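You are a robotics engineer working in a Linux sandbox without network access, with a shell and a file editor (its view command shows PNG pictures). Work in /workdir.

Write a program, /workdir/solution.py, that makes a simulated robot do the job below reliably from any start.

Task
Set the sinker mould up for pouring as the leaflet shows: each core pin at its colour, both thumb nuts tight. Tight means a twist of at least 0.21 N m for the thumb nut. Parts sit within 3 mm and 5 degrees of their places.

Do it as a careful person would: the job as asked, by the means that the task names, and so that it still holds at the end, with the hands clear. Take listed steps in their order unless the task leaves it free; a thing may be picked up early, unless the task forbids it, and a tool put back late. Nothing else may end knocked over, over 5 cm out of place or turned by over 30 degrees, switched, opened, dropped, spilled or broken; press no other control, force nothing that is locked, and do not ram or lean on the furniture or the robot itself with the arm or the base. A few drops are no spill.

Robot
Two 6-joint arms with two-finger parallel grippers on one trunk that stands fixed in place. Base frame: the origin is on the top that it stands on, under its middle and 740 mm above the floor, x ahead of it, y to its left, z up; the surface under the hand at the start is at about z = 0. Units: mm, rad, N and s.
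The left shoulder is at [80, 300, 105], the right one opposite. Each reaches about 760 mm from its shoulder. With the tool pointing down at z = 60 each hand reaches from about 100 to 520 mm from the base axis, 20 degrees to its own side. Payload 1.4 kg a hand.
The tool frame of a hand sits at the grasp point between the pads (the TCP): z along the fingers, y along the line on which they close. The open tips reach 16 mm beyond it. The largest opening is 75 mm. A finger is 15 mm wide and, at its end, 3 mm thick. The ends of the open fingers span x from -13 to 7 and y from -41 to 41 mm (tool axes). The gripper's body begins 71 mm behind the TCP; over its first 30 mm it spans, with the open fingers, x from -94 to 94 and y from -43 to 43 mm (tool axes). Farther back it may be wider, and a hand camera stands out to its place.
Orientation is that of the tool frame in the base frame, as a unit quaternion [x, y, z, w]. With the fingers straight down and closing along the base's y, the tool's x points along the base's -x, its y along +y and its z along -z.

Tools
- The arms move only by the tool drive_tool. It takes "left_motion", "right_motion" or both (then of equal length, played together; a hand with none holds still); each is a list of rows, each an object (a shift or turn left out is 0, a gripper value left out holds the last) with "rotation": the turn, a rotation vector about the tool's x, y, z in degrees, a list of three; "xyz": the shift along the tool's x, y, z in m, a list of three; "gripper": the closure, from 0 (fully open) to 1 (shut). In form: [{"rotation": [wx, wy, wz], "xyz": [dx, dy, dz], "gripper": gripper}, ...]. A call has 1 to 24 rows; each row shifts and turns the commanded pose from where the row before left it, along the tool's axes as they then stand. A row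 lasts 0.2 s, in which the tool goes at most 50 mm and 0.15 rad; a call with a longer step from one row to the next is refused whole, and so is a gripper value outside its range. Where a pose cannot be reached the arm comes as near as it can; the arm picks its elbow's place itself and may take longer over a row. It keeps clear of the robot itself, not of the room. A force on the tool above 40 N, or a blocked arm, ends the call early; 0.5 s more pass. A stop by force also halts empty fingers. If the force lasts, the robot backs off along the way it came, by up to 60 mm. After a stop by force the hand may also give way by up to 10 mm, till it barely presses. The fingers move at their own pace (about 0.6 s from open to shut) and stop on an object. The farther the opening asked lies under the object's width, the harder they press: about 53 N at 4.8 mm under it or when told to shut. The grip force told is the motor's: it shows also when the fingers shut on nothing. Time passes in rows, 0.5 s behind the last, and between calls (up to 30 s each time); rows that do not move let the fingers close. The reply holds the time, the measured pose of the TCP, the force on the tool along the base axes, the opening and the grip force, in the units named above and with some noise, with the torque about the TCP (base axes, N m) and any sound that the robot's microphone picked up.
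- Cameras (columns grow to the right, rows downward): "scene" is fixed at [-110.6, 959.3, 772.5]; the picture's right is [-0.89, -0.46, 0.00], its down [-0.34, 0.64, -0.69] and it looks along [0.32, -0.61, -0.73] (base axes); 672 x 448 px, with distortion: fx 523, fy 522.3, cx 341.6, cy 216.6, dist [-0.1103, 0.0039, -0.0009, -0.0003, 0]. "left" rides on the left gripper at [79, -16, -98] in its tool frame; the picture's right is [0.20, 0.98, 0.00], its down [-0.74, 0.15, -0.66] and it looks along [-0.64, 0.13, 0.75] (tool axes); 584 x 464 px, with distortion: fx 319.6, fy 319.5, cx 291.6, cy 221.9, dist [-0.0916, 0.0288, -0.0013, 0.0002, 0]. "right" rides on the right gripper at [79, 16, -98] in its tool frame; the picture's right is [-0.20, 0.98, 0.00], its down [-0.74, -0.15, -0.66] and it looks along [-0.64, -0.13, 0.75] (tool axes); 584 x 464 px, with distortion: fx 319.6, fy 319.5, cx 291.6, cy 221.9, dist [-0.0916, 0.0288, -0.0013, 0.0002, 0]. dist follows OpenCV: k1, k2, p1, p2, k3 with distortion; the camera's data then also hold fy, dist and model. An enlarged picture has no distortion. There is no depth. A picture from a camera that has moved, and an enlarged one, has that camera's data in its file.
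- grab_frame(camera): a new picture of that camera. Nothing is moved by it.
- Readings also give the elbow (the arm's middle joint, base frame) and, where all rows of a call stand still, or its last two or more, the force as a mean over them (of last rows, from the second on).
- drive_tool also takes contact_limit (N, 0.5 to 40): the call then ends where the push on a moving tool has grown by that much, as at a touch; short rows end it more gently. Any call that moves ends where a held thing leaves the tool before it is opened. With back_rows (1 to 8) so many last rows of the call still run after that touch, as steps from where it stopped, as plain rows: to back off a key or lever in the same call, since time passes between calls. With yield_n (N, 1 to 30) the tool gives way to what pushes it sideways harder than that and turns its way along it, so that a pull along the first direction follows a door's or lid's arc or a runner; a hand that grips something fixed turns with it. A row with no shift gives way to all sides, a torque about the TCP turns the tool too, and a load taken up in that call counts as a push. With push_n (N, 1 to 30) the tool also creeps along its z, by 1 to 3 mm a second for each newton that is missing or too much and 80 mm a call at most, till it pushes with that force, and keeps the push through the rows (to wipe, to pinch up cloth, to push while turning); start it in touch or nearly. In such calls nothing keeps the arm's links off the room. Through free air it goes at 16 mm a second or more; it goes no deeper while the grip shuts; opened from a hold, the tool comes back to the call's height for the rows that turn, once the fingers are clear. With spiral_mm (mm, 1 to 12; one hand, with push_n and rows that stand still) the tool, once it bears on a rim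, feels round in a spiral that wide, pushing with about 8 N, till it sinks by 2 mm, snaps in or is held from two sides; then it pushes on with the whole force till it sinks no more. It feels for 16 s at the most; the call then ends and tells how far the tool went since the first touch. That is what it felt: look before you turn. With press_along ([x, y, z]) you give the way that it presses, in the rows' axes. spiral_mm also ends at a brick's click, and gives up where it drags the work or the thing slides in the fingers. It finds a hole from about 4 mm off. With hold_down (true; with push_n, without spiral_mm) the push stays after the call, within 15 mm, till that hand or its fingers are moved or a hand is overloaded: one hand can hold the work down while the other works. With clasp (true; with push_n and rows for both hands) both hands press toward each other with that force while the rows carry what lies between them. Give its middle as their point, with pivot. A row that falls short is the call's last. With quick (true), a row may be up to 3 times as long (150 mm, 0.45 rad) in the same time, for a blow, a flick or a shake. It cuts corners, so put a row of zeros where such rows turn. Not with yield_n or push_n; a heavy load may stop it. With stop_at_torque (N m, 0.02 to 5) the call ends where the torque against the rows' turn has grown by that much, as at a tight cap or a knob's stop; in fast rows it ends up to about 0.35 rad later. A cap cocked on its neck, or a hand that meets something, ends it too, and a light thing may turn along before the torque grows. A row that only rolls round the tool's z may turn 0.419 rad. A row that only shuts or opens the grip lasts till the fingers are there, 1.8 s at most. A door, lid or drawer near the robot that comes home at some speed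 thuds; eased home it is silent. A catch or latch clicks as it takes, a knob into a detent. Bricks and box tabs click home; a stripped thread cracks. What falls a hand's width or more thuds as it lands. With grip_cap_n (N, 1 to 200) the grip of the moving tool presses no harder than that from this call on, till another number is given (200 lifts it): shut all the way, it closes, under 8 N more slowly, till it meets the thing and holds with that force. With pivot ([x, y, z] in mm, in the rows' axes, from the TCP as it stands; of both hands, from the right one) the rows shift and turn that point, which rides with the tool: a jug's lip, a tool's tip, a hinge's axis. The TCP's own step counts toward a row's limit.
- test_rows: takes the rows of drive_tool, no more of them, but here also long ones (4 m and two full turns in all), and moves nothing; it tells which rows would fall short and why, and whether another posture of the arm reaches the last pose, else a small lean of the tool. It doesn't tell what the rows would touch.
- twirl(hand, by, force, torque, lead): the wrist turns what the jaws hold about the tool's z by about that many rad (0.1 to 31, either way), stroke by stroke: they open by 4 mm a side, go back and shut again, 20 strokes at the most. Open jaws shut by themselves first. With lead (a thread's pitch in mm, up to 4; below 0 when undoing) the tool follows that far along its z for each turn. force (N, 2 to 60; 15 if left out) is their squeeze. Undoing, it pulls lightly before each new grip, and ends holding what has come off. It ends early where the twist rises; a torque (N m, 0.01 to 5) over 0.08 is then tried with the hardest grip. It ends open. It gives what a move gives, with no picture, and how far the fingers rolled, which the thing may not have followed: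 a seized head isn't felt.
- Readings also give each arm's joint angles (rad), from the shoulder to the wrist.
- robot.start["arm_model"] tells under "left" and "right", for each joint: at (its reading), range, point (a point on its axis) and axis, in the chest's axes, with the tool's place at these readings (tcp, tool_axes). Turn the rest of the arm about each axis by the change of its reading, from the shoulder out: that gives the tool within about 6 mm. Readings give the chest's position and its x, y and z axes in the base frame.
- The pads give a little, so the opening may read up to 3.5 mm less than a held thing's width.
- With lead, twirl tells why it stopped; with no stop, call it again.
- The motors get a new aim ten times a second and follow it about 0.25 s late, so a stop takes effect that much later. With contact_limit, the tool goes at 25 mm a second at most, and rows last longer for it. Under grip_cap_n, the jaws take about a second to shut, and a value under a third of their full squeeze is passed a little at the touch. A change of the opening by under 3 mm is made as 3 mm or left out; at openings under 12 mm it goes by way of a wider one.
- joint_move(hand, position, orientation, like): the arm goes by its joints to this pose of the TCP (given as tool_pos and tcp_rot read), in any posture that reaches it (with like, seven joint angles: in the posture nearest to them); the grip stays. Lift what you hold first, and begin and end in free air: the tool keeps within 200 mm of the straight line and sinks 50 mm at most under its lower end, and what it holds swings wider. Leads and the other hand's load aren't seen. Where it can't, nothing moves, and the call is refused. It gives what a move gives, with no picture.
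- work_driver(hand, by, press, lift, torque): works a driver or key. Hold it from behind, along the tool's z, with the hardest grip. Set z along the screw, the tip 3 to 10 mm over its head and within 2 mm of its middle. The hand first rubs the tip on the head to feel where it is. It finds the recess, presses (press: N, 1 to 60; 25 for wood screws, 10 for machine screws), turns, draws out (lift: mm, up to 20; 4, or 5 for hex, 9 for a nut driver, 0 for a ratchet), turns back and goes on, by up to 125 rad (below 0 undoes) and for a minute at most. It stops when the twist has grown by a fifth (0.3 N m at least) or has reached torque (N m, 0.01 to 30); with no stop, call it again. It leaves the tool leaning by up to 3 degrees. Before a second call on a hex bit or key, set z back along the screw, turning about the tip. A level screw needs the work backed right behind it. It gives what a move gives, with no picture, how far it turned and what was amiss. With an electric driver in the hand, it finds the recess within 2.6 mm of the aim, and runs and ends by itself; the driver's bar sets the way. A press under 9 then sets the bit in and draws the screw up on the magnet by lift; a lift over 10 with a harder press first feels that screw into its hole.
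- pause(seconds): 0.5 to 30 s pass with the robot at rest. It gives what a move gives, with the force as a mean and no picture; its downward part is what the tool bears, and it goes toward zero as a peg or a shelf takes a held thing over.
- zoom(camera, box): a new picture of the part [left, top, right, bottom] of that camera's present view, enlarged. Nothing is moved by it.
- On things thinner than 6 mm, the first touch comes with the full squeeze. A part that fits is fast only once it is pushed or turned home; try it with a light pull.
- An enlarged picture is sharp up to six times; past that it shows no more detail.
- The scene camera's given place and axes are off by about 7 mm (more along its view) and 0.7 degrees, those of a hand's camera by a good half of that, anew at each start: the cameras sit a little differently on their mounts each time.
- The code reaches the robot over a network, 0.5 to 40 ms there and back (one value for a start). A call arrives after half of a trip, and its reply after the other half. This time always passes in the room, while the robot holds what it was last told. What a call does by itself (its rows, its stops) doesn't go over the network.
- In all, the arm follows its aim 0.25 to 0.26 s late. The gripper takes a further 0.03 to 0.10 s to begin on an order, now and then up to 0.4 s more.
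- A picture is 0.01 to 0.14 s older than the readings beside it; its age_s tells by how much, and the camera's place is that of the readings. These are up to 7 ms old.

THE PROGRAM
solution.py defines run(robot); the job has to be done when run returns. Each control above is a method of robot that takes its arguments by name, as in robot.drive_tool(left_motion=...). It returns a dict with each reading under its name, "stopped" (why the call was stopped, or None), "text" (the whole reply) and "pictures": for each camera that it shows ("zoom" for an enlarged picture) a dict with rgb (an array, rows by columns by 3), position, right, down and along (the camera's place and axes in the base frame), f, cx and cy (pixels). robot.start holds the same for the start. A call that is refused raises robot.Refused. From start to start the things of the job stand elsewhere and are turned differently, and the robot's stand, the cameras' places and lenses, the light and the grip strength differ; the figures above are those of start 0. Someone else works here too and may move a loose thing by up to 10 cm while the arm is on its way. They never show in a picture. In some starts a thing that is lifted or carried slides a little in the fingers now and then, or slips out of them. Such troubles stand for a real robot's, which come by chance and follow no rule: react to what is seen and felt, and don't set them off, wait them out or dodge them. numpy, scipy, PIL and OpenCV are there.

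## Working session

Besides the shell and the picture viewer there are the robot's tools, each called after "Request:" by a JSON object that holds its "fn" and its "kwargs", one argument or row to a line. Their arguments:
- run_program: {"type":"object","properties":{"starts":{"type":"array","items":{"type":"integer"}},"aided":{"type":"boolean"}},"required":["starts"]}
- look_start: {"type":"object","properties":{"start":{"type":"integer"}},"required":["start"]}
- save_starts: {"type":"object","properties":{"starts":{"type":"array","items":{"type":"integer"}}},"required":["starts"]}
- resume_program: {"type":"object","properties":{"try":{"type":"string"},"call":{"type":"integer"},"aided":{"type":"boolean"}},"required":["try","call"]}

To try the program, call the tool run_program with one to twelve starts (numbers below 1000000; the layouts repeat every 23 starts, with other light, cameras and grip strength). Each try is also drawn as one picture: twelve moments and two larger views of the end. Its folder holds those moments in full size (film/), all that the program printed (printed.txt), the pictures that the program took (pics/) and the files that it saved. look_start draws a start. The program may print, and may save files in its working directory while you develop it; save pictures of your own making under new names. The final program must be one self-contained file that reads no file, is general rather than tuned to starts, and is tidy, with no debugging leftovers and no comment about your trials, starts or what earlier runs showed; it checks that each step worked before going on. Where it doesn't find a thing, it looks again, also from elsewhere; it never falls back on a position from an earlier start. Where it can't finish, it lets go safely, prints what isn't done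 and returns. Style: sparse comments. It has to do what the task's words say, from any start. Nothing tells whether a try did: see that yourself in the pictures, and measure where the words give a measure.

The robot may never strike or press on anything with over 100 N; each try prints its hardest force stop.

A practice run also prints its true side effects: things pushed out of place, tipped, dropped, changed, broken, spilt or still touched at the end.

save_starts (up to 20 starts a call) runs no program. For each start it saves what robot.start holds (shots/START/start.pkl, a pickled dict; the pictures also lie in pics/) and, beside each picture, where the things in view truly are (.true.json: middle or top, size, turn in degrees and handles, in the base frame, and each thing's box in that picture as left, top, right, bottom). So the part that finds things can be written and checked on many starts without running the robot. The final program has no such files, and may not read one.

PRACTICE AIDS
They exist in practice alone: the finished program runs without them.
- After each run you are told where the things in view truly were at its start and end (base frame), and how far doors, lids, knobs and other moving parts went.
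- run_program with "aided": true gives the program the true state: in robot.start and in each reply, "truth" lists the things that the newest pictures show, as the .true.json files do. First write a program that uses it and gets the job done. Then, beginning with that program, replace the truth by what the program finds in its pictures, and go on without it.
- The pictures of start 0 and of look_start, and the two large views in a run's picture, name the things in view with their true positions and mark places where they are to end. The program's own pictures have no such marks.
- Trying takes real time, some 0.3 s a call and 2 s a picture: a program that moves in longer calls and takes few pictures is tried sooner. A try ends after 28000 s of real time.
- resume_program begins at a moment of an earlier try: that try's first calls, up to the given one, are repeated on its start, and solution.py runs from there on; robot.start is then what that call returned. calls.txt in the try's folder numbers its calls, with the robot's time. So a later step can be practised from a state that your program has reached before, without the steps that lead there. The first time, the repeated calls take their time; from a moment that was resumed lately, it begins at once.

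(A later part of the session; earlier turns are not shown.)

```bash
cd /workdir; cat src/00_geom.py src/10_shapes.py
```

```text
"""Sets the sinker mould up: dowels, core pins, top half, spacers, thumb nuts.

Lengths are in mm, angles in rad; poses are 4 x 4 matrices in the base frame.
"""
from contextlib import contextmanager, suppress
from copy import copy
from dataclasses import dataclass, replace
from functools import cache, partial
from itertools import islice, permutations, product

import cv2
import numpy as np
from scipy import ndimage
from scipy.spatial.transform import Rotation


class Trouble(Exception):
    """A step did not work, and may be tried again."""


class Impasse(Exception):
    """The job cannot go on."""


# ---------------------------------------------------------------- geometry

def rot(v):
    return cv2.Rodrigues(np.array(v, float))[0]


def rotvec(R):
    return Rotation.from_matrix(R).as_rotvec()


def rx(a):
    return rot((a, 0, 0))


def ry(a):
    return rot((0, a, 0))


def rz(a):
    return rot((0, 0, a))


def pose(R=None, p=(0, 0, 0)):
    T = np.eye(4)
    if R is not None:
        T[:3, :3] = R
    T[:3, 3] = p
    return T


def shift(x, y, z):
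    return pose(None, (x, y, z))


def inv(T):
    return pose(T[:3, :3].T, -T[:3, :3].T @ T[:3, 3])


def apply(T, points):
    return np.asarray(points, float) @ T[:3, :3].T + T[:3, 3]


def nudge(d):
    return pose(rot(d[3:]), d[:3])


def moved(T, d):
    """T shifted and turned about its own origin, along the base axes."""
    return pose(rot(d[3:]) @ T[:3, :3], T[:3, 3] + d[:3])


def between(A, B):
    """The d for which moved(A, d) is B."""
    return np.r_[B[:3, 3] - A[:3, 3], rotvec(B[:3, :3] @ A[:3, :3].T)]


def norm(v):
    return np.linalg.norm(v, axis=-1)


def unit(v):
    return v / np.maximum(norm(v), 1e-9)[..., None]


def angle(a, b):
    return float(np.arccos(np.clip(unit(a) @ unit(b), -1, 1)))


def heading(v):
    return float(np.arctan2(v[1], v[0]))


def lying(axis, centre):
    """A pose with z along the axis and y level."""
    z = unit(np.array(axis, float))
    y = unit(np.cross(UP, z))
    return pose(np.column_stack([np.cross(y, z), y, z]), centre)


UP = np.array([0., 0., 1.])
DOWN = np.diag([-1., 1., -1.])
SIDES = {'left': 1, 'right': -1}
JOINT_LOW = np.array([-2.583, -1.535, 0.035, -1.535, 0.035, -2.059])
JOINT_HIGH = np.array([3.019, 2.059, 3.054, 1.535, 3.106, 2.059])
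UPPER_ARM, FOREARM, WRIST, HAND = 264., (-60., 0., 245.), 74.1, (44., 0., 166.2)
OPEN = 75.
TIP = 15.5


def links(side, q):
    """The frames of the six links and the tool, from the foot of the arm."""
    steps = [pose(rz(-side * q[0]), (0, 0, 105)), pose(ry(q[1]), (20, 0, 0)),
             pose(ry(q[2]), (0, 0, UPPER_ARM)), pose(ry(q[3]), FOREARM),
             pose(rx(side * (np.pi / 2 - q[4])), (0, 0, WRIST)), pose(rz(-side * q[5])),
             shift(*HAND)]
    for i in range(1, 7):
        steps[i] = steps[i - 1] @ steps[i]
    return steps


def solve_joints(side, T):
    """Joint angles, elbow up, for a tool pose seen from the foot of the arm; or None."""
    wrist = T[:3, 3] - T[:3, :3] @ HAND - (0, 0, 105)
    swing = heading(wrist)
    R = rz(-swing) @ T[:3, :3]
    lean = -np.arcsin(np.clip(R[1, 2], -1, 1))
    pitch = np.arctan2(R[0, 2], R[2, 2]) % (2 * np.pi)
    roll = heading((rx(-lean) @ ry(-pitch) @ R)[:, 0])
    out = norm(wrist[:2]) - 20 - WRIST * np.sin(pitch)
    up = wrist[2] - WRIST * np.cos(pitch)
    a, b = UPPER_ARM, norm(FOREARM)
    cos_bend = (out * out + up * up - a * a - b * b) / (2 * a * b)
    if abs(cos_bend) > 0.97:
        return None
    bend = np.arccos(cos_bend)
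    shoulder = np.arctan2(out, up) - np.arctan2(b * np.sin(bend), a + b * cos_bend)
    elbow = bend - np.arctan2(FOREARM[0], FOREARM[2])
    return np.array([-side * swing, shoulder, elbow, pitch - shoulder - elbow,
                     np.pi / 2 - side * lean, -side * roll])


# ---------------------------------------------------------------- shapes
# A shape gives, for an eye in its own frame, rows of (point, direction) on the edges it shows.
# The mould's frame: on the table under the block, x from 10 g to 30 g, y away from the marks.

HOLES = [(-54., 13.), (54., 13.)]
STUDS = [(-72., -6.), (72., -6.)]
GROOVES = [-33., 0., 33.]
PARTING, STUD_TOP = 26., 69.
COLOURS = ('red', 'yellow', 'blue')


def line(a, b, n):
    a, b = np.array(a, float), np.array(b, float)
    along = (np.arange(n)[:, None] + 1) / (n + 1)
    return np.hstack([a + along * (b - a), np.tile(unit(b - a), (n, 1))])


def ring(r, z, n, at=(0, 0)):
    a = np.arange(n) * 2 * np.pi / n
    c, s = np.cos(a), np.sin(a)
    return np.column_stack([at[0] + r * c, at[1] + r * s, z + 0 * a, -s, c, 0 * a])


def frame(x0, x1, y0, y1, z, gap):
    corners = np.array([(x0, y0, z), (x1, y0, z), (x1, y1, z), (x0, y1, z), (x0, y0, z)])
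    return np.vstack([line(a, b, max(2, int(norm(b - a) / gap)))
                      for a, b in zip(corners, corners[1:])])


def faces_eye(E, eye):
    return (eye[0] - E[:, 0]) * E[:, 4] > (eye[1] - E[:, 1]) * E[:, 3]


def flanks(r, z0, z1, n, eye, at=(0, 0)):
    to_eye = eye[:2] - at
    half = np.arccos(min(1., r / max(norm(to_eye), 1e-6)))
    spots = [at + r * np.array([np.cos(a), np.sin(a)])
             for a in (heading(to_eye) - half, heading(to_eye) + half)]
    return np.vstack([line((*p, z0), (*p, z1), n) for p in spots])


def slab(outline, z_low, eye):
    """The silhouette of an upright prism, from the outline of its top."""
    E = outline.copy()
    E[faces_eye(E, eye), 2] = z_low
    return E


def behind(points, eye, low, high):
    """Which points a box hides from the eye."""
    ray = eye - points + 1e-9
    a, b = (low - points) / ray, (high - points) / ray
    return np.maximum(a, b).min(1) > np.maximum(0, np.minimum(a, b).max(1))


def not_behind(E, eye, boxes):
    for low, high in boxes:
        E = E[~behind(E[:, :3], eye, np.add(low, 0.4), np.add(high, -0.4))]
    return E


def turned(profile, rims, bore=0., n=36):
    """The shape of a round part, from its (radius, z) profile and the corners that show."""
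    r, z = np.array(profile, float).T
    rings = [ring(r[i], z[i], n if r[i] > 3 else 10) for i in rims] + ([ring(bore, z[-1], n)] if bore else [])
    walls = [i for i in range(len(r) - 1) if r[i] == r[i + 1]]
    steps = np.array([0.4, 1, 2, 4, 7, 11, 16])[:, None, None]

    def shape(eye):
        E = np.vstack(rings + [flanks(r[i], z[i], z[i + 1], int((z[i + 1] - z[i]) ** 0.75), eye)
                               for i in walls])
        way = E[:, :3] + steps * unit(eye - E[:, :3])
        inside = norm(way[..., :2]) < np.interp(way[..., 2], z, r, 0, 0) - 0.03
        return E[~inside.any(0)]
    return shape


PLATE = frame(-99.8, 99.8, -74.8, 34.9, 7.1, 5)
MARKS = np.vstack([frame(x - 9.05, x + 9.05, -73.45, -65.35, 8.35, 2.6) for x in GROOVES])
BOLTS = np.vstack([ring(5.25, 12.8, 10, (x, -60)) for x in (-88, 88)])
RAIL = frame(-49.8, 49.8, -55.9, -40.3, 18.7, 7)
BLOCK = np.vstack([frame(-86, 86, -27.05, 27.05, PARTING, 4)]
                  + [ring(5.15, PARTING, 16, at) for at in HOLES])
TOP_RIM = frame(-86, 86, -27, 27, 8, 4)
TOP_HOLES = np.vstack([ring(5.5, 8, 20, at) for at in HOLES] + [ring(4.8, 8, 20, at) for at in STUDS])
TOP_FACE = np.vstack([TOP_RIM, TOP_HOLES] + [ring(7., 8, 14, (x, 0)) for x in GROOVES])
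PIN_BOARD = frame(-109.7, 109.7, -56.7, 56.7, 7.5, 6)
RACKS = np.vstack([frame(60, 96, -44, 44, 20, 5)] + [ring(5.5, 20, 30, (78, y)) for y in (-22, 22)]
                  + [frame(-22.5, -12.5, y - 12.5, y + 12.5, 13, 4) for y in (-44, 0, 44)])
PEG_BOARD = frame(-112.2, 112.2, -39.7, 39.7, 9.5, 5)


def stud_edges(at, z_low, eye):
    crown = ring(3.9, STUD_TOP - 1, 20, at)
    return np.vstack([flanks(3.9, z_low, STUD_TOP - 2, 10, eye, at), crown[~faces_eye(crown, eye)]])


def open_mould(eye):
    E = [slab(PLATE, 1.1, eye), MARKS, BOLTS, RAIL, BLOCK] + [stud_edges(s, 28, eye) for s in STUDS]
    return not_behind(np.vstack(E), eye, [((-86, -27, 8), (86, 27, 26)),
                                          ((-49, -55, 8), (49, -41, 18.5))])


def shut_mould(eye):
    E = [slab(PLATE, 1.1, eye), MARKS, BOLTS, TOP_FACE + (0, 0, 34, 0, 0, 0)]
    E += [stud_edges(s, 44, eye) for s in STUDS]
    return not_behind(np.vstack(E), eye, [((-86, -27, 8), (86, 27, 42))]
                      + [((x - 7, -63, 19), (x + 7, -27, 33)) for x in GROOVES])


dowel_head = turned([(5, 0), (5, 12.7), (3.8, 14)], (1, 2), n=24)


def pin_board(eye):
    return np.vstack([slab(PIN_BOARD, 0.5, eye), RACKS])


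def peg_board(eye):
    """The board of the float kit beside the mould, with its stem, belly and antenna."""
    return np.vstack([slab(PEG_BOARD, 0.5, eye), flanks(2.5, 45, 160, 18, eye, (-82, 0)),
                      ring(22.7, 58, 24, (-2, 0)), flanks(5, 12, 55, 8, eye, (78, 0))])


def solid(x0, x1, y0, y1, z0, z1, corner=0.):
    """An upright box with rounded corners: centre, half sizes, corner radius."""
    low, high = np.array([x0, y0, z0], float), np.array([x1, y1, z1], float)
    return np.r_[(low + high) / 2, (high - low) / 2, corner]


def post(r, z0, z1, at=(0, 0)):
    return solid(at[0] - r, at[0] + r, at[1] - r, at[1] + r, z0, z1, r)


@dataclass(frozen=True)
class Grasp:
    width: float
    pinch: tuple         # the point of the tool at which the part is pinched
    along: float = 0.    # where that is on the part's z
    tilt: float = 0.
    turn: float = 0.
    play: float = 18.    # how much wider than the part the fingers come
    toll: float = 0.
    aside: bool = False  # whether it only serves to put the part down better

    @property
    def hold(self):
        """The part's pose in the tool frame."""
        return pose(DOWN @ ry(self.tilt) @ rz(self.turn), self.pinch) @ shift(0, 0, -self.along)

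    @property
    def opening(self):
        return min(self.width + self.play, OPEN)


@dataclass
class Kind:
    shape: object
    solids: list
    count: int = 1
    outline: np.ndarray = None  # edges of its top face
    skin: np.ndarray = None     # points that show its colour
    tint: str = None
    tell: object = None         # the shape of what tells it from its likes
    plain: float = 0.45         # the least score of a sighting that counts
    rest: float = 0.            # height of its origin over what it rests on
    grasp: Grasp = None
    weight: float = 0.
    catches: tuple = ()         # the heights over its place at which it may catch


KINDS = {
    'mould': Kind(open_mould,
                  [solid(-100, 100, -75, 35, 0, 8), solid(-86, 86, -27, 27, 0, PARTING),
                   solid(-50, 50, -56, -40, 0, 19.5)] + [post(4, 0, STUD_TOP, at) for at in STUDS]
                  + [post(6, 0, 13, (x, -60)) for x in (-88, 88)],
                  outline=np.vstack([PLATE, MARKS]), skin=RAIL[:, :3], tint='grey'),
    'pin board': Kind(pin_board,
                      [solid(-110, 110, -57, 57, 0, 8), solid(60, 96, -44, 44, 0, 20)]
                      + [solid(-23, -12, y - 13, y + 13, 0, 13) for y in (-44, 0, 44)],
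                      outline=PIN_BOARD, skin=frame(-90, 90, -40, 40, 8, 15)[:, :3], tint='dark wood',
                      plain=0.6),
    'peg board': Kind(peg_board,
                      [solid(-113, 113, -40, 40, 0, 10), solid(-100, -64, -18, 18, 0, 34),
                       post(12, 0, 165, (-82, 0)), post(26, 0, 60, (-2, 0)), post(10, 0, 68, (78, 0))],
                      outline=PEG_BOARD, skin=frame(-100, 100, -30, 30, 10, 15)[:, :3], tint='dark wood',
                      plain=0.6),
    'stand': Kind(None, [post(51, 0, 45)]),
    'foot': Kind(None, [solid(-36, 36, -100, 100, 0, 4), post(36, 0, 140)]),
    'top': Kind(lambda eye: TOP_FACE, [solid(-86, 86, -27, 27, -8, 8)], outline=TOP_FACE,
                skin=frame(-80, 80, -22, 22, 8, 15)[:, :3], tint='grey', tell=lambda eye: TOP_HOLES,
                plain=0.55, rest=8, grasp=Grasp(54, (0, 0, TIP + 1)), weight=3.8, catches=(43, 26, 15)),
    'dowel': Kind(turned([(3.8, -14), (5, -12.7), (5, 12.7), (3.8, 14)], (0, 1, 2, 3), n=24),
                  [post(5, -14, 14)], 2, ring(4.6, 13.5, 24), ring(2, 14, 6)[:, :3], 'grey',
                  rest=14, grasp=Grasp(10, (0, 0, TIP - 5), 9), catches=(13,)),
    'spacer': Kind(turned([(9.35, -5), (9.95, -4.3), (9.95, 4.3), (9.35, 5)], (1, 2), bore=4.46),
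                   [post(10, -5, 5)], 2, np.vstack([ring(9.8, 5, 36), ring(4.46, 5, 20)]),
                   ring(7, 5, 12)[:, :3], 'grey', lambda eye: ring(4.46, 5, 24),
                   rest=5, grasp=Grasp(20, (0, 0, TIP - 2.5)), catches=(27, 10)),
    'nut': Kind(turned([(9, -7.5), (9.01, -1.71), (15.15, -1.7), (15.15, 6.4), (14, 7.5)],
                       (0, 2, 3), bore=4.3),
                [post(15.5, -7.5, 7.5)], 2, np.vstack([ring(15, 7.5, 40), ring(4.3, 7.5, 24)]),
                ring(9, 7.5, 12)[:, :3], 'yellow', lambda eye: ring(4.3, 7.5, 24),
                rest=7.5, grasp=Grasp(30.5, (0, 0, TIP - 6), 2.5), catches=(17,)),
}
KINDS.update({colour: Kind(
    turned([(5, -17), (7, -15), (7, 15), (5, 17), (shaft, 17.01), (shaft, 76)], (0, 1, 2, 3, 5), n=30),
    [post(6.5, -17, 17), post(1.8, 17, 77)], skin=np.vstack([ring(5, z, 8) for z in (-12, -4, 4, 12)])[:, :3],
    tint=colour, tell=partial(flanks, shaft, 22, 75, 25),
    rest=6.5, grasp=Grasp(13, (0, 0, TIP - 4), tilt=np.pi / 2), catches=(2,))
    for colour, shaft in zip(COLOURS, (1., 1.4, 1.8))})
LYING_DOWEL = replace(KINDS['dowel'], outline=frame(-13.5, 13.5, -4.5, 4.5, 0, 1), rest=5)
BOARDS = ('peg board', 'pin board')
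ROUND = ('dowel', 'spacer', 'nut')
PARTS = ('dowel', *COLOURS, 'top', 'spacer', 'nut')


@dataclass(eq=False)
class Thing:
    name: str
    T: np.ndarray
    score: float = 0.
    cov: np.ndarray = None
    placed: bool = False
    misses: int = 0

    @property
    def kind(self):
        return KINDS[self.name]

    @property
    def at(self):
        return self.T[:3, 3]

    @property
    def upright(self):
        return abs(self.T[2, 2]) > 0.8

    @property
    def plain(self):
        return self.score > self.kind.plain + 0.08 * (self.name == 'dowel' and not self.upright)

    @property
    def span(self):
        return apply(self.T, np.vstack([hull(box) for box in self.kind.solids]))


def hull(box):
    """Points that span a solid."""
    if box[6]:
        return np.vstack([ring(box[6], box[2] + z, 12, box[:2])[:, :3] for z in (-box[5], box[5])])
    return box[:3] + box[3:6] * list(product((-1, 1), repeat=3))


def beside(points, box):
    """How far points lie outside a solid, seen from above."""
    return (abs(points - box[:3]) - box[3:6])[..., :2].max(-1)


def beads(a, b, n, r):
    return np.column_stack([np.linspace(a, b, n), np.full(n, r)])


def rods(*parts):
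    return np.vstack([beads(a, b, int(norm(np.subtract(b, a)) / 22) + 2, r) for a, b, r in parts])


def carry(T, balls):
    return np.column_stack([apply(T, balls[:, :3]), balls[:, 3]])


def balls_of(kind):
    """Balls (centre, radius) that roughly fill a kind of thing."""
    balls = []
    for box in kind.solids:
        r = box[3:6].min()
        ticks = [np.linspace(r - half, half - r, 2 * int(np.ceil((half - r) / 12)) + 1) for half in box[3:6]]
        balls += [(*box[:3] + p, r) for p in product(*ticks) if not box[6] or norm(p[:2]) < box[6] - r + 0.1]
    return np.array(balls)


# A finger, from its tip back: z, the x of its slanted edge, thickness.
FINGER = np.array([(TIP, -4, 3), (-14, -30, 7), (-35, -50, 14), (-47, -70, 19), (-55, -95, 22),
                   (-75, -95, 22)])


def finger_slice(z, side, width, n=2):
    back, thick = (np.interp(-z, -FINGER[:, 0], FINGER[:, i]) for i in (1, 2))
    return [(x, side * (width / 2 + y), z) for x in np.linspace(back, 7, n) for y in (0, thick)]


def hand_bodies(width, own_view):
    """Convex bodies that make up the hand, in the tool frame."""
    bodies = [finger_slice(a, side, width) + finger_slice(b, side, width)
              for a, b in zip(FINGER[:, 0], FINGER[1:, 0]) for side in (-1, 1)]
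    bodies.append(hull(solid(-96, 10, -48, 48, -103, -71)))
    return bodies if own_view else bodies + [hull(solid(-80, 110, -40, 40, -190, -90))]


def fingertips(width):
    return [solid(-20, 7, *sorted(side * np.array([0.5, 5]) + side * width / 2), -30, TIP) for side in (-1, 1)]


@cache
def hand_balls(width):
    balls = [(*p, r) for back, n, r in ((0, 4, 0), (4, 3, 0), (9, 3, 0), (15, 4, 1), (23, 5, 2),
                                        (33, 6, 3), (45, 6, 4), (58, 6, 5), (68, 7, 6), (83, 4, 6))
             for side in (-1, 1) for p in finger_slice(TIP - back, side, width, n)]
    balls += [(x, y, -85, 16) for x in (-80, -44, -5) for y in (-32, 0, 32)]
    balls += [(-44, 0, z, 36) for z in (-115, -145, -175)] + [(x, 0, -124, 16) for x in (10, 35, 60)]
    return np.array(balls + [(88, y, -111, 18) for y in (-18, 18)], float)


ROUGH_HAND = np.array([(0, 0, -15, 35), (-45, 0, -75, 62), (-44, 0, -150, 42), (30, 0, -115, 35),
                       (85, 0, -111, 36)], float)
LINK_BALLS = {1: beads((0, 0, 0), (0, 0, UPPER_ARM), 8, 44),
              2: np.vstack([(0, 0, 0, 48), (-40, 0, 20, 48), beads((-60, 0, 40), FOREARM, 7, 38)]),
              3: np.array([(-25, 0, 30, 36), (-58, 0, WRIST, 40)], float)}
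POLE = np.vstack([(0, 0, 50, 45), beads((-5, 0, 85), (-140, 0, 510), 16, 26)])
FOLDED = np.array([0, -0.45, 1.6, 1.4, np.pi / 2, 0])


def arm_balls(frames):
    return np.vstack([carry(frames[link], balls) for link, balls in LINK_BALLS.items()])


# The controller keeps the hand off the pole and off each arm's foot, shoulder and upper arm.
GUARDED = [rods(((0, 0, 24), (-57, 0, 91), 50), ((5, 0, 75), (-88, 0, 294), 22)),
           rods(((0, -68, 29), (0, 68, 29), 42)), rods(((6, -8, -14), (13, 2, -8), 49)),
           rods(((5, 0, 18), (-20, 0, 198), 38))]


@cache
def guarded_hand(side, width):
    camera = rods(((88, -29, -110), (97, -16, -117), 11), ((2, -4, -127), (84, -14, -102), 13))
    body = rods(((-28, 6, -104), (-86, 0, -186), 42), ((-22, -24, -87), (-26, 24, -62), 25),
                ((-84, -25, -77), (-89, 31, -83), 20))
    finger = rods(((3, 2, 5), (3, 25, -66), 11), ((-19, -6, -20), (-77, 13, -68), 25)) + (0, width / 2, 0, 0)
    return np.vstack([camera * (1, side, 1, 1), body, finger, finger * (1, -1, 1, 1)])
```

```bash
cd /workdir; cat src/20_vision.py src/40_world.py
```

```text
# ---------------------------------------------------------------- pictures

OPPONENT = np.array([[.58, 1.1, .6], [.58, -1.1, .6], [.58, 0, -1.2]], np.float32)


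def camera_pose(picture):
    axes = np.column_stack([picture['right'], picture['down'], picture['along']])
    return pose(Rotation.from_matrix(axes).as_matrix(), picture['position'])


def sample(image, uv):
    uv = np.clip(uv, -9999, 9999).astype(np.float32)
    if uv.ndim == 2:
        return sample(image, uv[None])[0]
    return cv2.remap(image, uv, None, cv2.INTER_LINEAR, borderMode=cv2.BORDER_REPLICATE)


def shades(rgb):
    """Log redness, blueness and brightness."""
    r, g, b = np.moveaxis(np.log(np.asarray(rgb, np.float32) + 8), -1, 0)
    return np.stack([r - g, b - (r + g) / 2, (r + g + b) / 3], -1)


def has_tint(shade, tint):
    """Tests shades that are taken relative to the table's wood."""
    red, blue, bright = np.moveaxis(shade, -1, 0)
    return {'red': (red > 0.42) & (blue > -0.3),
            'yellow': (blue < -0.25) & (red > -0.22) & (red < 0.3),
            'blue': (blue > 0.8) & (red < -0.4),
            'grey': (blue > 0.13) & (red < 0.02),
            'brown': (blue < 0.13) & (blue > -0.25) & (red > -0.12) & (red < 0.35),
            'dark wood': (abs(blue) < 0.2) & (red > 0.02) & (red < 0.35) & (bright < -0.08),
            'wood': (abs(blue) < 0.13) & (abs(red) < 0.1)}[tint]


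def edge_field(image, mask, blur):
    """Edge directions as doubled angles, of length near 1 on clear edges."""
    image = cv2.GaussianBlur(image, (0, 0), blur)
    gx, gy = cv2.Sobel(image, -1, 1, 0, scale=0.125), cv2.Sobel(image, -1, 0, 1, scale=0.125)
    xx, yy, xy = (np.einsum('ijk,ijk->ij', a, b) for a, b in ((gx, gx), (gy, gy), (gx, gy)))
    floor = 9 * np.median((xx + yy)[mask]) + 1 / blur ** 2 if mask.any() else 1.
    return (np.dstack([xx - yy, 2 * xy]) * (mask / (xx + yy + floor))[..., None]).astype(np.float32)


def doubled(n):
    return np.column_stack([n[:, 0] ** 2 - n[:, 1] ** 2, 2 * n[:, 0] * n[:, 1]])


class View:
    """A picture, with the pose of its camera and a mask of what the robot leaves open."""

    def __init__(self, picture, T, camera='scene', q=None):
        self.rgb, self.T, self.camera, self.q = picture['rgb'], T, camera, q
        self.size = np.array(self.rgb.shape[1::-1])
        self.f = np.array([picture['f'], picture.get('fy', picture['f'])])
        self.centre = np.array([picture['cx'], picture['cy']])
        self.dist = np.array(picture.get('dist', np.zeros(5)), float)
        self.wood = np.zeros(3)
        self.open = np.ones(self.rgb.shape[:2], np.uint8)
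        self.screens = []  # boxes that may hide edges: the inverse of a pose, and two corners
        self.image = cv2.GaussianBlur(self.rgb.astype(np.float32), (0, 0), 0.7) @ OPPONENT
        self.grain = float(np.median(norm(self.image[::3, 2:] - self.image[::3, :-2]))) / 2

    @property
    def eye(self):
        return self.T[:3, 3]

    def project(self, points):
        P = (np.asarray(points, float) - self.eye) @ self.T[:3, :3]
        depth = np.maximum(P[..., 2], 1.)
        x, y = P[..., 0] / depth, P[..., 1] / depth
        k1, k2, p1, p2, k3 = self.dist
        r = np.minimum(x * x + y * y, 2.)
        gain = 1 + r * (k1 + r * (k2 + r * k3)) + np.clip(2 * (p1 * y + p2 * x), -0.01, 0.01)
        return np.stack([x * gain + p2 * r, y * gain + p1 * r], -1) * self.f + self.centre

    def ray(self, uv):
        K = np.array([[self.f[0], 0, self.centre[0]], [0, self.f[1], self.centre[1]], [0, 0, 1]])
        flat = cv2.undistortPoints(np.array(uv, float).reshape(1, 1, 2), K, self.dist)
        return self.T[:3, :3] @ unit(np.append(flat, 1))

    def at_height(self, uv, z):
        ray = self.ray(uv)
        return self.eye + ray * (z - self.eye[2]) / min(ray[2], -0.02)

    def scale(self, points):
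        """Pixels to the mm at these points."""
        return self.f[0] / np.maximum((points - self.eye) @ self.T[:3, 2], 1.)

    def shows(self, uv, border=3):
        shown = np.all((uv > border) & (uv < self.size - 1 - border), -1)
        u, v = uv[shown].astype(int).T
        shown[shown] = self.open[v, u] > 0
        return shown

    def steep(self, points, least=0.42):
        return unit(self.eye - points)[..., 2] > least

    def sees(self, points):
        return self.shows(self.project(points), 12) & self.steep(points)

    def copy(self):
        twin = copy(self)
        twin.open = self.open.copy()
        return twin

    def paint(self, mask, points, margin, value):
        """Fills in the convex body that these points span."""
        points = points[(points - self.eye) @ self.T[:3, 2] > 10]
        if len(points) > 1:
            outline = cv2.convexHull(np.clip(self.project(points), -2e4, 2e4).astype(np.int32))
            cv2.fillConvexPoly(mask, outline, value)
            rim = int(2 * margin * np.median(self.scale(points)))
            cv2.polylines(mask, [outline], True, value, int(np.clip(rim, 1, 600)))

    def hide(self, points, margin):
        self.paint(self.open, points, margin, 0)

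    def shade_map(self):
        return shades(cv2.GaussianBlur(self.rgb, (0, 0), 1.2)) - self.wood.astype(np.float32)

    def shade(self, points):
        uv = self.project(points)
        shown = self.shows(uv)
        return shades(np.median(sample(self.rgb, uv[shown] if shown.any() else uv), 0)) - self.wood

    def blobs(self, tint, z, smallest, largest):
        """Centre and long axis, at height z, of each patch of that tint and area."""
        mask = has_tint(self.shade_map(), tint)
        n, labels, stats, centres = cv2.connectedComponentsWithStats(mask * self.open)
        for i in range(1, n):
            if stats[i, 4] < 12:
                continue
            centre = self.at_height(centres[i], z)
            if smallest < stats[i, 4] / self.scale(centre) ** 2 < largest:
                spread = np.cov(np.nonzero(labels == i)[::-1])
                yield centre, self.at_height(centres[i] + np.linalg.eigh(spread)[1][:, 1], z) - centre

    def trace(self, shape, T):
        """Points on the edges of a shape, with their pixels and the normals there."""
        E = shape(apply(inv(T), self.eye))
        points = apply(T, E[:, :3])
        uv = self.project(points)
        along = unit(self.project(apply(T, E[:, :3] + 0.1 * E[:, 3:])) - uv)
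        for into, low, high in self.screens:
            uv[behind(apply(into, points), apply(into, self.eye), low, high)] = -9999
        return E[:, :3], uv, along[:, ::-1] * (1, -1)

    def edges_near(self, uv, normal, reach):
        """Offsets and strengths (0 to 1) of the edges that cross each normal."""
        steps = np.arange(-np.ceil(reach) - 2, np.ceil(reach) + 2.1, 0.5)
        spots = uv[:, None] + steps[:, None] * normal[:, None]
        along = (normal[:, ::-1] * (1, -1))[:, None]
        profile = sum(sample(self.image, spots + k * along) for k in (-1.6, 0, 1.6)) / 3
        slope = norm(profile[:, 4:] - profile[:, :-4]) / 2
        a, b, c = slope[:, :-2], slope[:, 1:-1], slope[:, 2:]
        peak = (b >= a) & (b > c)
        offset = steps[3:-3] + peak * 0.25 * (a - c) / np.minimum(a - 2 * b + c, -1e-6)
        return offset, peak * b * b / (b * b + (1.6 * self.grain + 0.6) ** 2)


def fit(view, shape, T, expected, doubt, reach):
    """Draws a shape onto the picture's edges. Gives its pose, a score and its covariance."""
    prior = np.linalg.inv(doubt)
    scale = view.scale(T[:3, 3])
    sharp = max(0.6, 0.13 * scale)
    for span in np.geomspace(max(reach, 3 * sharp), 3 * sharp, 3):
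        points, uv, normal = view.trace(shape, T)
        shown = view.shows(uv)
        if shown.sum() < 12:
            return expected, 0., doubt
        points, uv, normal = points[shown], uv[shown], normal[shown]
        offsets, strengths = view.edges_near(uv, normal, span)
        P = apply(T, points)
        slide = np.column_stack([((view.project(P + d) - uv) * normal).sum(1) * 100
                                 for d in np.eye(3) * 0.01])
        J = np.hstack([slide, np.cross(P - T[:3, 3], slide)])
        rows, start, step = np.arange(len(uv)), T, np.zeros(6)
        for width in np.geomspace(span / 1.5, span / 3, 3):
            gaps = offsets - (J @ step)[:, None]
            weights = strengths * np.exp(-0.5 * (gaps / width) ** 2)
            best = weights.argmax(1)
            weighted = J.T * weights[rows, best] / sharp ** 2
            cov = np.linalg.inv(weighted @ J + prior)
            step += cov @ (weighted @ gaps[rows, best] - prior @ between(expected, T))
            T = moved(start, step)
    return T, weights[rows, best].sum() / max(len(rows), 0.4 * len(shown)), cov


def clarity(view, shape, T):
    """How well the picture's edges bear out what it shows of a shape."""
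    _, uv, normal = view.trace(shape, T)
    shown = view.shows(uv)
    if shown.sum() < 6:
        return 0.3
    sharp = max(0.9, 0.25 * view.scale(T[:3, 3]))
    offsets, strengths = view.edges_near(uv[shown], normal[shown], 2 * sharp)
    return (strengths * np.exp(-0.5 * (offsets / sharp) ** 2)).max(1).mean()


def spread(level, height, tilt, turn):
    return np.diag(np.square([level, level, height, tilt, tilt, turn]))


def locate(view, name, T, doubt, reach, turns=(0.,), shape=None):
    """Finds a thing within reach of the pose T."""
    shape, tell = shape or KINDS[name].shape, KINDS[name].tell
    scale = view.scale(T[:3, 3])
    step = max(1., reach * scale / 22, 0.3 * scale)
    field = edge_field(view.image, view.open > 0, max(1., 0.6 * step))
    ticks = np.arange(0, reach * scale + step, step)
    shifts = np.array(list(product(np.r_[-ticks[:0:-1], ticks], repeat=2)), np.float32)
    middle = view.project(T[:3, 3])
    guesses = []
    for turn in turns:
        guess = moved(T, (0, 0, 0, 0, 0, turn))
        _, uv, normal = view.trace(shape, guess)
        spots = np.clip(uv, -9999, 9999).astype(np.float32)[:, None] + shifts
        match = np.einsum('ijk,ik->j', cv2.remap(field, spots, None, cv2.INTER_NEAREST),
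                          doubled(normal))
        for _ in range(3):
            i = match.argmax()
            swing = rot(np.cross(view.ray(middle), view.ray(middle + shifts[i])))
            guesses.append((match[i], pose(swing, view.eye - swing @ view.eye) @ guess))
            match[norm(shifts - shifts[i]) < 2.5 * step] = -np.inf
    guesses.sort(key=lambda g: -g[0])
    fits = [Thing(name, *fit(view, shape, g, T, doubt, 3 * step)) for _, g in guesses[:5]]
    for thing in fits if tell else ():
        thing.score = np.sqrt(thing.score * clarity(view, tell, thing.T))
    return max(fits, key=lambda thing: thing.score)


def outlines(view, kind, area, cell, turns, least):
    """Poses at which the top face of a kind of thing matches the picture, best first."""
    z = kind.rest + kind.outline[:, 2].mean()
    shown = area[view.shows(view.project(area + z * UP), 0)]
    if len(shown) < 4:
        return []
    low, high = shown.min(0) - 30, shown.max(0) + 30
    x, y = np.meshgrid(np.arange(low[0], high[0], cell), np.arange(low[1], high[1], cell))
    uv = view.project(np.dstack([x, y, z + 0 * x]))
    smooth = cv2.GaussianBlur(view.image, (0, 0), max(0.3, 0.4 * cell * np.median(view.scale(shown))))
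    field = edge_field(sample(smooth, uv), view.shows(uv), 1.)
    half = int(norm(kind.outline[:, :2]).max() / cell) + 2
    scores = []
    for turn in turns:
        u, v, _ = np.round(kind.outline[:, :3] @ rz(turn).T / cell + half).astype(int).T
        kernel = np.zeros((2 * half + 1, 2 * half + 1, 2), np.float32)
        np.add.at(kernel, (v, u), -doubled(kind.outline[:, 3:] @ rz(turn).T) / len(u))
        scores.append(sum(cv2.filter2D(field[..., i], -1, kernel[..., i],
                                       borderType=cv2.BORDER_CONSTANT) for i in (0, 1)))
    best, which = np.max(scores, 0), np.argmax(scores, 0)
    peaks = np.argwhere((best > least) & (best == ndimage.maximum_filter(best, 9)))
    return [pose(rz(turns[which[i, j]]), (x[i, j], y[i, j], kind.rest))
            for i, j in sorted(peaks, key=lambda p: -best[p[0], p[1]])[:150]]


def looks_right(view, name, T):
    kind = KINDS[name]
    on_side = name == 'dowel' and abs(T[2, 2]) < 0.5
    skin = line((-5, 0, -12), (-5, 0, 12), 6)[:, :3] if on_side else kind.skin
    return bool(has_tint(view.shade(apply(T, skin)), kind.tint))


def on_table(view, name, T):
    """Whether wood shows round a thing, unlike round the drawings on a leaflet."""
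    reach = KINDS[name].solids[0][3:6].max() + 15
    uv = view.project(ring(reach, 0, 40, T[:2, 3])[:, :3])
    wood = has_tint(shades(sample(view.rgb, uv)) - view.wood, 'brown')[view.shows(uv)]
    return wood.sum() > 0.3 * len(wood)


def find_large(view, name, area):
    """The best match for a board, the mould or its top half; or None."""
    whole = 2 * np.pi if name == 'mould' else np.pi
    guesses = [T for T in outlines(view, KINDS[name], area, 3., np.arange(0, whole, 0.05), 0.15)
               if looks_right(view, name, T) and on_table(view, name, T)][:7]
    if name != 'mould':
        guesses += [T @ pose(rz(np.pi)) for T in guesses]
    found = [locate(view, name, T, spread(20, 3, 0.015, 0.1), 8, (-0.03, 0, 0.03)) for T in guesses]
    return max(found, key=lambda thing: thing.score, default=None)


def find_lying_dowels(view, area):
    guesses = [lying(axis, centre - 3 * UP) for centre, axis in view.blobs('grey', 8, 50, 450)]
    matches = (lying(T[:3, 0], T[:3, 3])
               for T in outlines(view, LYING_DOWEL, area, 1.2, np.arange(0, np.pi, 0.16), 0.28))
    guesses += islice((T for T in matches if looks_right(view, 'dowel', T)), 12)
    found = [locate(view, 'dowel', T, spread(10, 0.5, 0.01, 0.3), 6, np.arange(-0.6, 0.61, 0.12)) for T in guesses]
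    return [thing for thing in found if view.shows(view.project(thing.span)).mean() > 0.8]


def find_small(view, area):
    """Dowels, core pins, spacers and nuts."""
    found = find_lying_dowels(view, area)
    for name in ROUND:
        found += [locate(view, name, T, spread(10, 0.5, 0.01, 0.01), 2)
                  for T in outlines(view, KINDS[name], area, 0.8, [0.], 0.35)[:12] if looks_right(view, name, T)]
    for colour in COLOURS:
        for centre, axis in view.blobs(colour, 6.5, 150, 900):
            found += [locate(view, colour, lying(way * unit(axis) + slope * UP, centre),
                             spread(10, 1, 0.04, 0.3), 5, np.arange(-0.4, 0.41, 0.04))
                      for way in (-1, 1) for slope in (0, 0.14)]
    return [thing for thing in found if looks_right(view, thing.name, thing.T)]


# ---------------------------------------------------------------- room to move

CELL = 10.
GRID = np.dstack(np.meshgrid(np.arange(-250, 761, CELL), np.arange(-950, 951, CELL), 0., indexing='ij'))
LEVELS = (0, 10, 20, 30, 45, 60, 80, 100, 130, 160, 200, 240, 300)
UNSEEN = 500.
SLACKS = (0, 1, 12)  # how far the map is taken to overstate things, as other ways run out


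class World:
    """The known things, and a map of how high anything else may stand."""

    def __init__(self):
        self.things = [Thing('stand', np.eye(4))]
        x, y = GRID[..., 0], GRID[..., 1]
        self.height = np.where((x > 0) & (x < 640) & (abs(y) < 400),
                               np.clip(2 * (x - 425), 170, 280), UNSEEN)
        self.bare = np.zeros(x.shape, bool)
        self.surveyed = False
        self.shunned = []  # poses of the tool at which there was trouble
        self.fields = {}

    def named(self, *names):
        return [thing for thing in self.things if thing.name in names]

    def loose(self, name):
        return sorted((t for t in self.named(name) if not t.placed), key=lambda t: -t.score)

    def fixtures(self, but=None):
        """The solids of the large things."""
        return [(t, box) for t in self.named('mould', 'top', *BOARDS) if t is not but for box in t.kind.solids]

    def levels(self, spot, thing=None):
        """The heights of what a thing at that spot might rest on."""
        tops = [(0., -1.)] + [(t.at[2] + box[2] + box[5], beside(apply(inv(t.T), spot), box))
                              for t, box in self.fixtures(thing)]
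        floor = max(z for z, outside in tops if outside < 0 and z < 11)
        return [z for z, outside in tops if outside < 10 and z >= floor]

    def carve(self, view):
        """Lowers the map to the rays that end on wood or on a known thing."""
        shade = view.shade_map()
        free = cv2.medianBlur(has_tint(shade, 'brown').astype(np.uint8), 3)
        for thing in self.things:
            for box in thing.kind.solids:
                view.paint(free, np.minimum(apply(thing.T, hull(box)), (np.inf, np.inf, 70)), 8, 1)
        room = cv2.distanceTransform(np.pad(free[1:-1, 1:-1], 1), cv2.DIST_L2, 3)
        # The fixed camera may see in under a leaning leaflet.
        trusted = (GRID[..., 0] < 420) | (view.camera != 'scene')
        for z in LEVELS:
            points = GRID + z * UP
            clear = sample(room, view.project(points)) > 6 * view.scale(points)
            self.height[clear & trusted & view.steep(points) & (self.height > z)] = z
        uv = view.project(GRID)
        self.bare |= view.shows(uv) & view.steep(GRID) & has_tint(sample(shade, uv), 'wood')
        self.fields = {}

    def heights(self, bold):
        """The map with the leaflets leaning back; if bold, with all else sloping like them."""
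        x, clear = GRID[..., 0], self.height == 0
        foot = ndimage.minimum_filter1d(np.where(clear, x, 415).max(0), 5)
        slope = np.where((x > foot) & clear.any(0), 2 * (x - foot), UNSEEN)
        if bold:
            slope = np.minimum(slope, 2 * ndimage.distance_transform_edt(~clear, CELL)) - 15
        heights = np.where(x < 640, np.minimum(self.height, slope), self.height)
        if not self.surveyed and not self.named('peg board'):
            # The map cannot show anything as thin as the stem on that board.
            for mould in self.named('mould'):
                heights = np.maximum(heights, 165 * (norm(GRID - mould.at) > 240))
        return heights

    def gaps_to_map(self, balls, slack):
        bold = slack > 0
        if bold not in self.fields:
            above = (np.arange(UNSEEN // CELL + 4) + 0.5) * CELL > self.heights(bold)[..., None]
            self.fields[bold] = ndimage.distance_transform_edt(above, CELL)
        cells = (balls[:, :3] - GRID[0, 0] - UP * CELL / 2) / CELL
        gaps = ndimage.map_coordinates(self.fields[bold], cells.T, order=1, mode='nearest')
        return gaps - balls[:, 3] + slack


class Room:
    """Measures how far an arm and its load keep from everything else."""

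    def __init__(self, world, arm, other, skip=(), slack=0.):
        self.world, self.arm, self.slack = world, arm, slack
        boxes = [(shift(*-box[:3]) @ inv(thing.T), box) for thing in world.things
                 if thing not in skip and thing is not arm.load for box in thing.kind.solids]
        self.frames, self.boxes = (np.array(column) for column in zip(*boxes))
        frames = other.frames(other.q)
        self.balls = np.vstack([POLE, arm_balls(frames), carry(frames[-1], ROUGH_HAND)])
        self.guarded = other.guarded(other.q)

    def gaps(self, balls, which=slice(None)):
        frames, boxes = self.frames[which], self.boxes[which, None]
        local = balls[:, :3] @ frames[:, :3, :3].transpose(0, 2, 1) + frames[:, None, :3, 3]
        out = abs(local) - boxes[..., 3:6]
        flat = out[..., :2] + boxes[..., 6:]
        side = norm(np.maximum(flat, 0)) + np.minimum(flat.max(-1), 0) - boxes[..., 6]
        return (np.hypot(np.maximum(side, 0), np.maximum(out[..., 2], 0))
                + np.minimum(np.maximum(side, out[..., 2]), 0) - balls[:, 3])

    def around(self, balls):
        """The least gap between these balls and anything that stands on the table."""
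        middle = balls[:, :3].mean(0)
        bound = np.array([[*middle, (norm(balls[:, :3] - middle) + balls[:, 3]).max()]])
        near = self.gaps(bound)[:, 0] < 40
        return min(self.gaps(balls, near).min(initial=40), self.world.gaps_to_map(balls, self.slack).min())

    def at(self, q, width, load=None):
        frames = self.arm.frames(q)
        hand = hand_balls(round(width))
        hand = carry(frames[-1], hand if load is None else np.vstack([hand, load]))
        limbs = arm_balls(frames)
        rough = np.vstack([limbs, carry(frames[-1], ROUGH_HAND)])
        return min(self.around(hand), self.around(limbs[-4:]), (hand[:, 2] - hand[:, 3]).min() * 2,
                   ball_gap(rough[2:], self.balls) + 15, self.to_guard(q, width) if rough[-5:, 0].min() < 260 else 40)

    def to_guard(self, q, width):
        hand = carry(self.arm.nominal(q), guarded_hand(self.arm.side, round(width)))
        return ball_gap(hand, np.vstack([self.guarded, self.arm.guarded(q)])) - 2


def ball_gap(a, b):
    return (norm(a[:, None, :3] - b[:, :3]) - a[:, 3:] - b[:, 3]).min()


def raised(arm, q, height):
    """A like posture with the TCP at that height, leaning outward where the wrist must."""
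    q = q.copy()
    for _ in range(30):
        tcp = arm.tool(q)[:3, 3]
        if tcp[2] > height - 1:
            break
        J = arm.jacobian(q, tcp)[:, 1:4] * np.repeat([0.3, 1, 40], [2, 1, 3])[:, None]
        J[:, 2] *= q[3] < JOINT_HIGH[3] - 0.06
        q[1:4] += np.linalg.solve(J.T @ J + 200 * np.eye(3), J[2] * min(height - tcp[2], 20))
        q = np.clip(q, JOINT_LOW + 0.04, JOINT_HIGH - 0.04)
    return q


def route(room, goal, width, margin):
    """A path of joint angles to the goal, as low as keeps the margin; or None."""
    arm = room.arm
    load = carry(arm.hold, balls_of(arm.load.kind)) if arm.load else None
    ends = [(arm.tool(q)[:3, 3], min(room.at(q, width, load) - 2, margin)) for q in (arm.q, goal)]

    def shortfall(q):
        tcp = arm.tool(q)[:3, 3]
        return min(margin, *(gap + 0.1 * norm(tcp - end) for end, gap in ends)) - room.at(q, width, load)

    paths = [[raised(arm, arm.q, z), raised(arm, goal, z), goal] for z in (0, 110, 150, 200, 260, 330)]
    folded = [np.r_[q[0], FOLDED[1:]] for q in (arm.q, goal)]
    paths += [[a, *via, b, goal] for a, b, _ in (paths[0], paths[4])
              for via in ([np.mean(folded, 0)], folded[:1], folded[1:], folded)]
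    best, least = None, 0.6 * margin
    for path in paths:
        worst = max(map(shortfall, densified([arm.q, *path], 0.05)))
        if worst <= 0:
            return path
        if worst < least:
            best, least = path, worst
    return best
```

```bash
cd /workdir; cat src/70_work.py
```

```text
# ---------------------------------------------------------------- handling parts

def toe(arm):
    """The point of the load that meets the mould, in the tool frame."""
    return apply(arm.hold, (0, 0, 30 if arm.load.name in COLOURS else -arm.load.kind.rest))


def holding(arm):
    return arm.load is not None and -4 < arm.width - arm.grasp.width < 2


def pinched(thing, hold, grasp):
    """A part's pose in the tool frame once the pads have centred and squared it."""
    R, middle = hold[:3, :3], apply(hold, (0, 0, grasp.along))
    if thing.name == 'top':
        R = rot(np.cross(R[:, 1], (0, np.sign(R[1, 1]), 0))) @ R
    else:
        R = rot(np.cross(R[:, 2], unit(R[:, 2] * (1, 0, 1)))) @ R
    return pose(R, middle * (1, 0, 1)) @ shift(0, 0, -grasp.along)


class Carrier(Scout):
    """Finds, picks up, carries and puts down parts."""

    @contextmanager
    def attempt(self, tool):
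        """A pose of the tool at which there is trouble is shunned from then on."""
        try:
            yield
        except Trouble:
            self.world.shunned.append(tool)
            raise

    def work_area(self):
        return np.exp(-norm((SPOTS - apply(self.mould.T, (-50, -20, 0))) / (330, 380, 1)) ** 4)

    def lose(self, thing):
        """Forgets where a part was, and looks for it round there."""
        self.world.things.remove(thing)
        self.spilt |= thing.span[:, 2].max() > 30 and norm(thing.at - self.mould.at) < 200
        self.search(np.exp(-(norm(SPOTS - thing.at * (1, 1, 0)) / 140) ** 4), [thing.name], 3)

    def look_for(self, name):
        self.search(self.work_area(), [name], 7)
        if not self.world.loose(name):
            for arm in self.arms:
                with suppress(Trouble):
                    self.calibrate(arm)
            self.search(self.work_area() ** 0.25, [name], 9)
        if not self.world.loose(name):
            raise Trouble(f'no {name} is to be seen')

    def choose(self, slots):
        """The easiest part to take to one of these places: the part, the place and the plan."""
        pairs = [(thing, slot) for slot in slots for thing in self.world.loose(slot.name)]
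        pairs = [pair for pair in pairs if pair[0].score > 0.6] or pairs
        for slack in SLACKS:
            planners = [Planner(self, thing, self.mould.T @ slot.T, slack) for thing, slot in pairs]
            plans = [planner.direct(planner.thing.T) for planner in planners]
            for i, planner in enumerate(planners):
                least = min(plan.cost for plan in plans)
                if least > 9 and (plan := planner.by_stop(least)).room:
                    plans[i] = plan
            plan, pair = min(zip(plans, pairs), key=lambda option: option[0].cost)
            if plan.room:
                return *pair, plan
        self.lose(pairs[0][0])
        raise Trouble(f'there is no way to take the {pairs[0][0].name}')

    def approach(self, slots):
        """Brings an open hand over a part for one of these places, and sees that it is there."""
        for _ in range(8):
            for name in {slot.name for slot in slots}:
                if not any(thing.score > 0.6 for thing in self.world.loose(name)):
                    self.look_for(name)
            thing, slot, plan = self.choose(slots)
            arm = plan.room.arm
            if arm not in self.ready:
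                self.calibrate(arm)
                continue
            self.rest(self.other(arm))
            with self.attempt(plan.pick):
                self.go(arm, above(arm, plan.pick, 45), plan.grasp.opening, plan.room.slack)
                if self.still_there(thing, plan, 20):
                    arm.settle(arm.tool(above(arm, plan.pick, 17)), plan.grasp.pinch, 1.2)
                    if not self.eyes.finder(arm.name).steep(thing.at, 0.5) or self.still_there(thing, plan, 6):
                        return thing, slot, plan
        raise Trouble(f'the {slots[0].name} is not where it was seen')

    def still_there(self, thing, plan, reach):
        """Looks at the part under the hand and fits the plan to it; tells whether that still holds."""
        arm = plan.room.arm
        seen = self.examine(arm.name, thing, reach)
        if not (seen.plain or thing.score > 0.6 and seen.score > 0.36 and norm(seen.at - thing.at) < 4):
            self.world.shunned.append(plan.pick)
            self.rise(arm, 30)
            self.lose(thing)
            return False
        planned, hold = plan.pick, plan.grasp.hold
        thing.T = min(alike(thing.name, seen.T), key=lambda T: rows_between(planned, T @ inv(hold)))
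        thing.score, plan.pick = max(thing.score, seen.score), thing.T @ inv(hold)
        off = between(planned, plan.pick)
        return (norm(off[:3]) < reach and norm(off[3:]) < 0.3 and strain(arm, plan.pick) < np.inf
                and crowding(plan.room, plan.pick, plan.grasp) < crowding(plan.room, planned, plan.grasp) + 2)

    def rise(self, arm, lift):
        tool = arm.tool()
        arm.follow([above(arm, tool, z) for z in np.linspace(0, lift, 6)[1:]], 0.22)

    def pick(self, thing, plan):
        arm = plan.room.arm
        with self.attempt(plan.pick):
            if arm.glide(plan.pick, plan.grasp.pinch, 0.1)[2] > 3:
                raise Trouble(f'the fingers do not get down to the {thing.name}')
            arm.grip(0, grip_cap_n=7)
            arm.grip(0, grip_cap_n=200)
            arm.load, arm.grasp, arm.origin = thing, plan.grasp, thing.T
            arm.hold = pinched(thing, inv(arm.tool()) @ thing.T, plan.grasp)
            self.see_load(arm, lifted=False)
        self.rise(arm, 45)

    def see_load(self, arm, lifted=True):
        """Measures how the part sits in the fingers; once lifted, it may have slid."""
        thing, tool = arm.load, arm.tool()
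        if not holding(arm):
            raise Trouble(f'the {thing.name} is not in the fingers')
        thing.T = tool @ arm.hold
        view = self.view_of(arm.name, thing, 10)
        ways = freedoms(tool @ shift(*arm.grasp.pinch), thing.at)

        def look(play, reach):
            return locate(view, thing.name, thing.T, (ways * play) @ (ways * play).T, reach)
        seen = look((3, 1, 0.5, 0.008, 0.01, 0.012), 4)
        if lifted:
            slid = look((1.5, 0.3, 4, 0.008, 0.1, 0.012), 8)
            handicap = -0.03 if thing.name in ROUND else 0.08
            if norm(seen.at - thing.at) > 0.7 or slid.score > seen.score + handicap:
                seen = slid
        if seen.score > 0.35:
            thing.T, arm.hold = seen.T, inv(tool) @ seen.T
        return seen

    def hover(self, arm, goal, lift):
        """Carries the load to over its goal; gives the goal turned as the hand holds it."""
        thing = arm.load
        for slack in np.repeat(SLACKS, 2):
            _, tool = best_tool(self.room(arm, slack=slack), thing.name, shift(0, 0, 2) @ goal,
                                replace(arm.grasp, play=8), hold=arm.hold)
            if tool is not None:
                with suppress(Trouble), self.attempt(tool):
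                    self.go(arm, above(arm, tool, lift + 15), slack=slack)
                    arm.follow([above(arm, tool, lift - 2)], 0.25)
                    return shift(0, 0, -2) @ tool @ arm.hold
                if arm.drift == np.inf or not holding(arm):
                    break
        raise Trouble(f'there is no way to set the {thing.name} down')

    def let_go(self, arm, play):
        thing, arm.load = arm.load, None
        thing.T = arm.tool() @ arm.hold
        arm.relax()
        arm.grip(max(13, arm.grasp.width + play))
        self.rise(arm, 45)

    def lay_down(self, arm, place):
        thing = arm.load
        place = self.hover(arm, place, 15)
        self.see_load(arm)
        tool = place @ inv(arm.hold)
        with self.attempt(tool):
            arm.settle(shift(0, 0, 5) @ tool, arm.hold[:3, 3], 1.5)
            arm.glide(tool, arm.hold[:3, 3], 0.05, 0.015, 1.5)
        self.let_go(arm, 15)
        thing.T = place

    def fetch(self, slots):
        """Picks up a part in a grasp that can take it to one of these places."""
        for _ in range(5):
            thing, slot, plan = self.approach(slots)
            self.pick(thing, plan)
            if plan.grasp.aside:
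                self.put_aside(plan.room.arm)
            elif plan.stop is None:
                return plan.room.arm, slot
            else:
                self.lay_down(plan.room.arm, plan.stop)
        raise Trouble(f'the {thing.name} cannot be brought round')

    def put_aside(self, arm):
        """Puts the load down where it is easy to take again. A dowel held aslant is stood on its end."""
        def options():
            for place in free_places(room, thing, thing.upright or standing, tcp):
                again = best_tool(room, thing.name, place, thing.kind.grasp, 6)[0]
                tips = product((0.1, 0.16), SPINS[::2]) if standing else [(0, 0)]
                for tip, spin in tips if again < 6 else ():
                    T = shift(0, 0, 3 * tip) @ place @ pose(rz(spin) @ ry(tip))
                    cost, tool = best_tool(room, thing.name, T, replace(arm.grasp, play=18), 16, arm.hold)
                    if tool is not None:
                        yield cost + again + 25 * tip + norm(T[:3, 3] - tcp) / 100, T

        self.rise(arm, max(10, 90 - arm.tool()[2, 3]))
        thing, tcp = arm.load, arm.tool()[:3, 3]
        standing = thing.name == 'dowel' and arm.grasp.aside
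        room = self.room(arm, slack=1)
        _, place = min(islice(options(), 100), key=lambda option: option[0], default=(0, arm.origin))
        if place is arm.origin:
            self.world.shunned.append(place @ inv(arm.hold))
        self.lay_down(arm, place)

    def free_hands(self):
        """After a mishap: puts down what is held, and lifts the hands off the work."""
        for arm in self.arms * 3:
            with suppress(Trouble):
                if arm.drift == np.inf:
                    arm.regain()
                if holding(arm):
                    self.put_aside(arm)
                elif arm.load or arm.tool()[2, 3] < 100:
                    thing, arm.load = arm.load, None
                    arm.grip(min(OPEN, arm.width + 8))
                    self.rise(arm, max(10, 110 - arm.tool()[2, 3]))
                    if thing:
                        thing.T = arm.tool() @ arm.hold
                        self.lose(thing)
```

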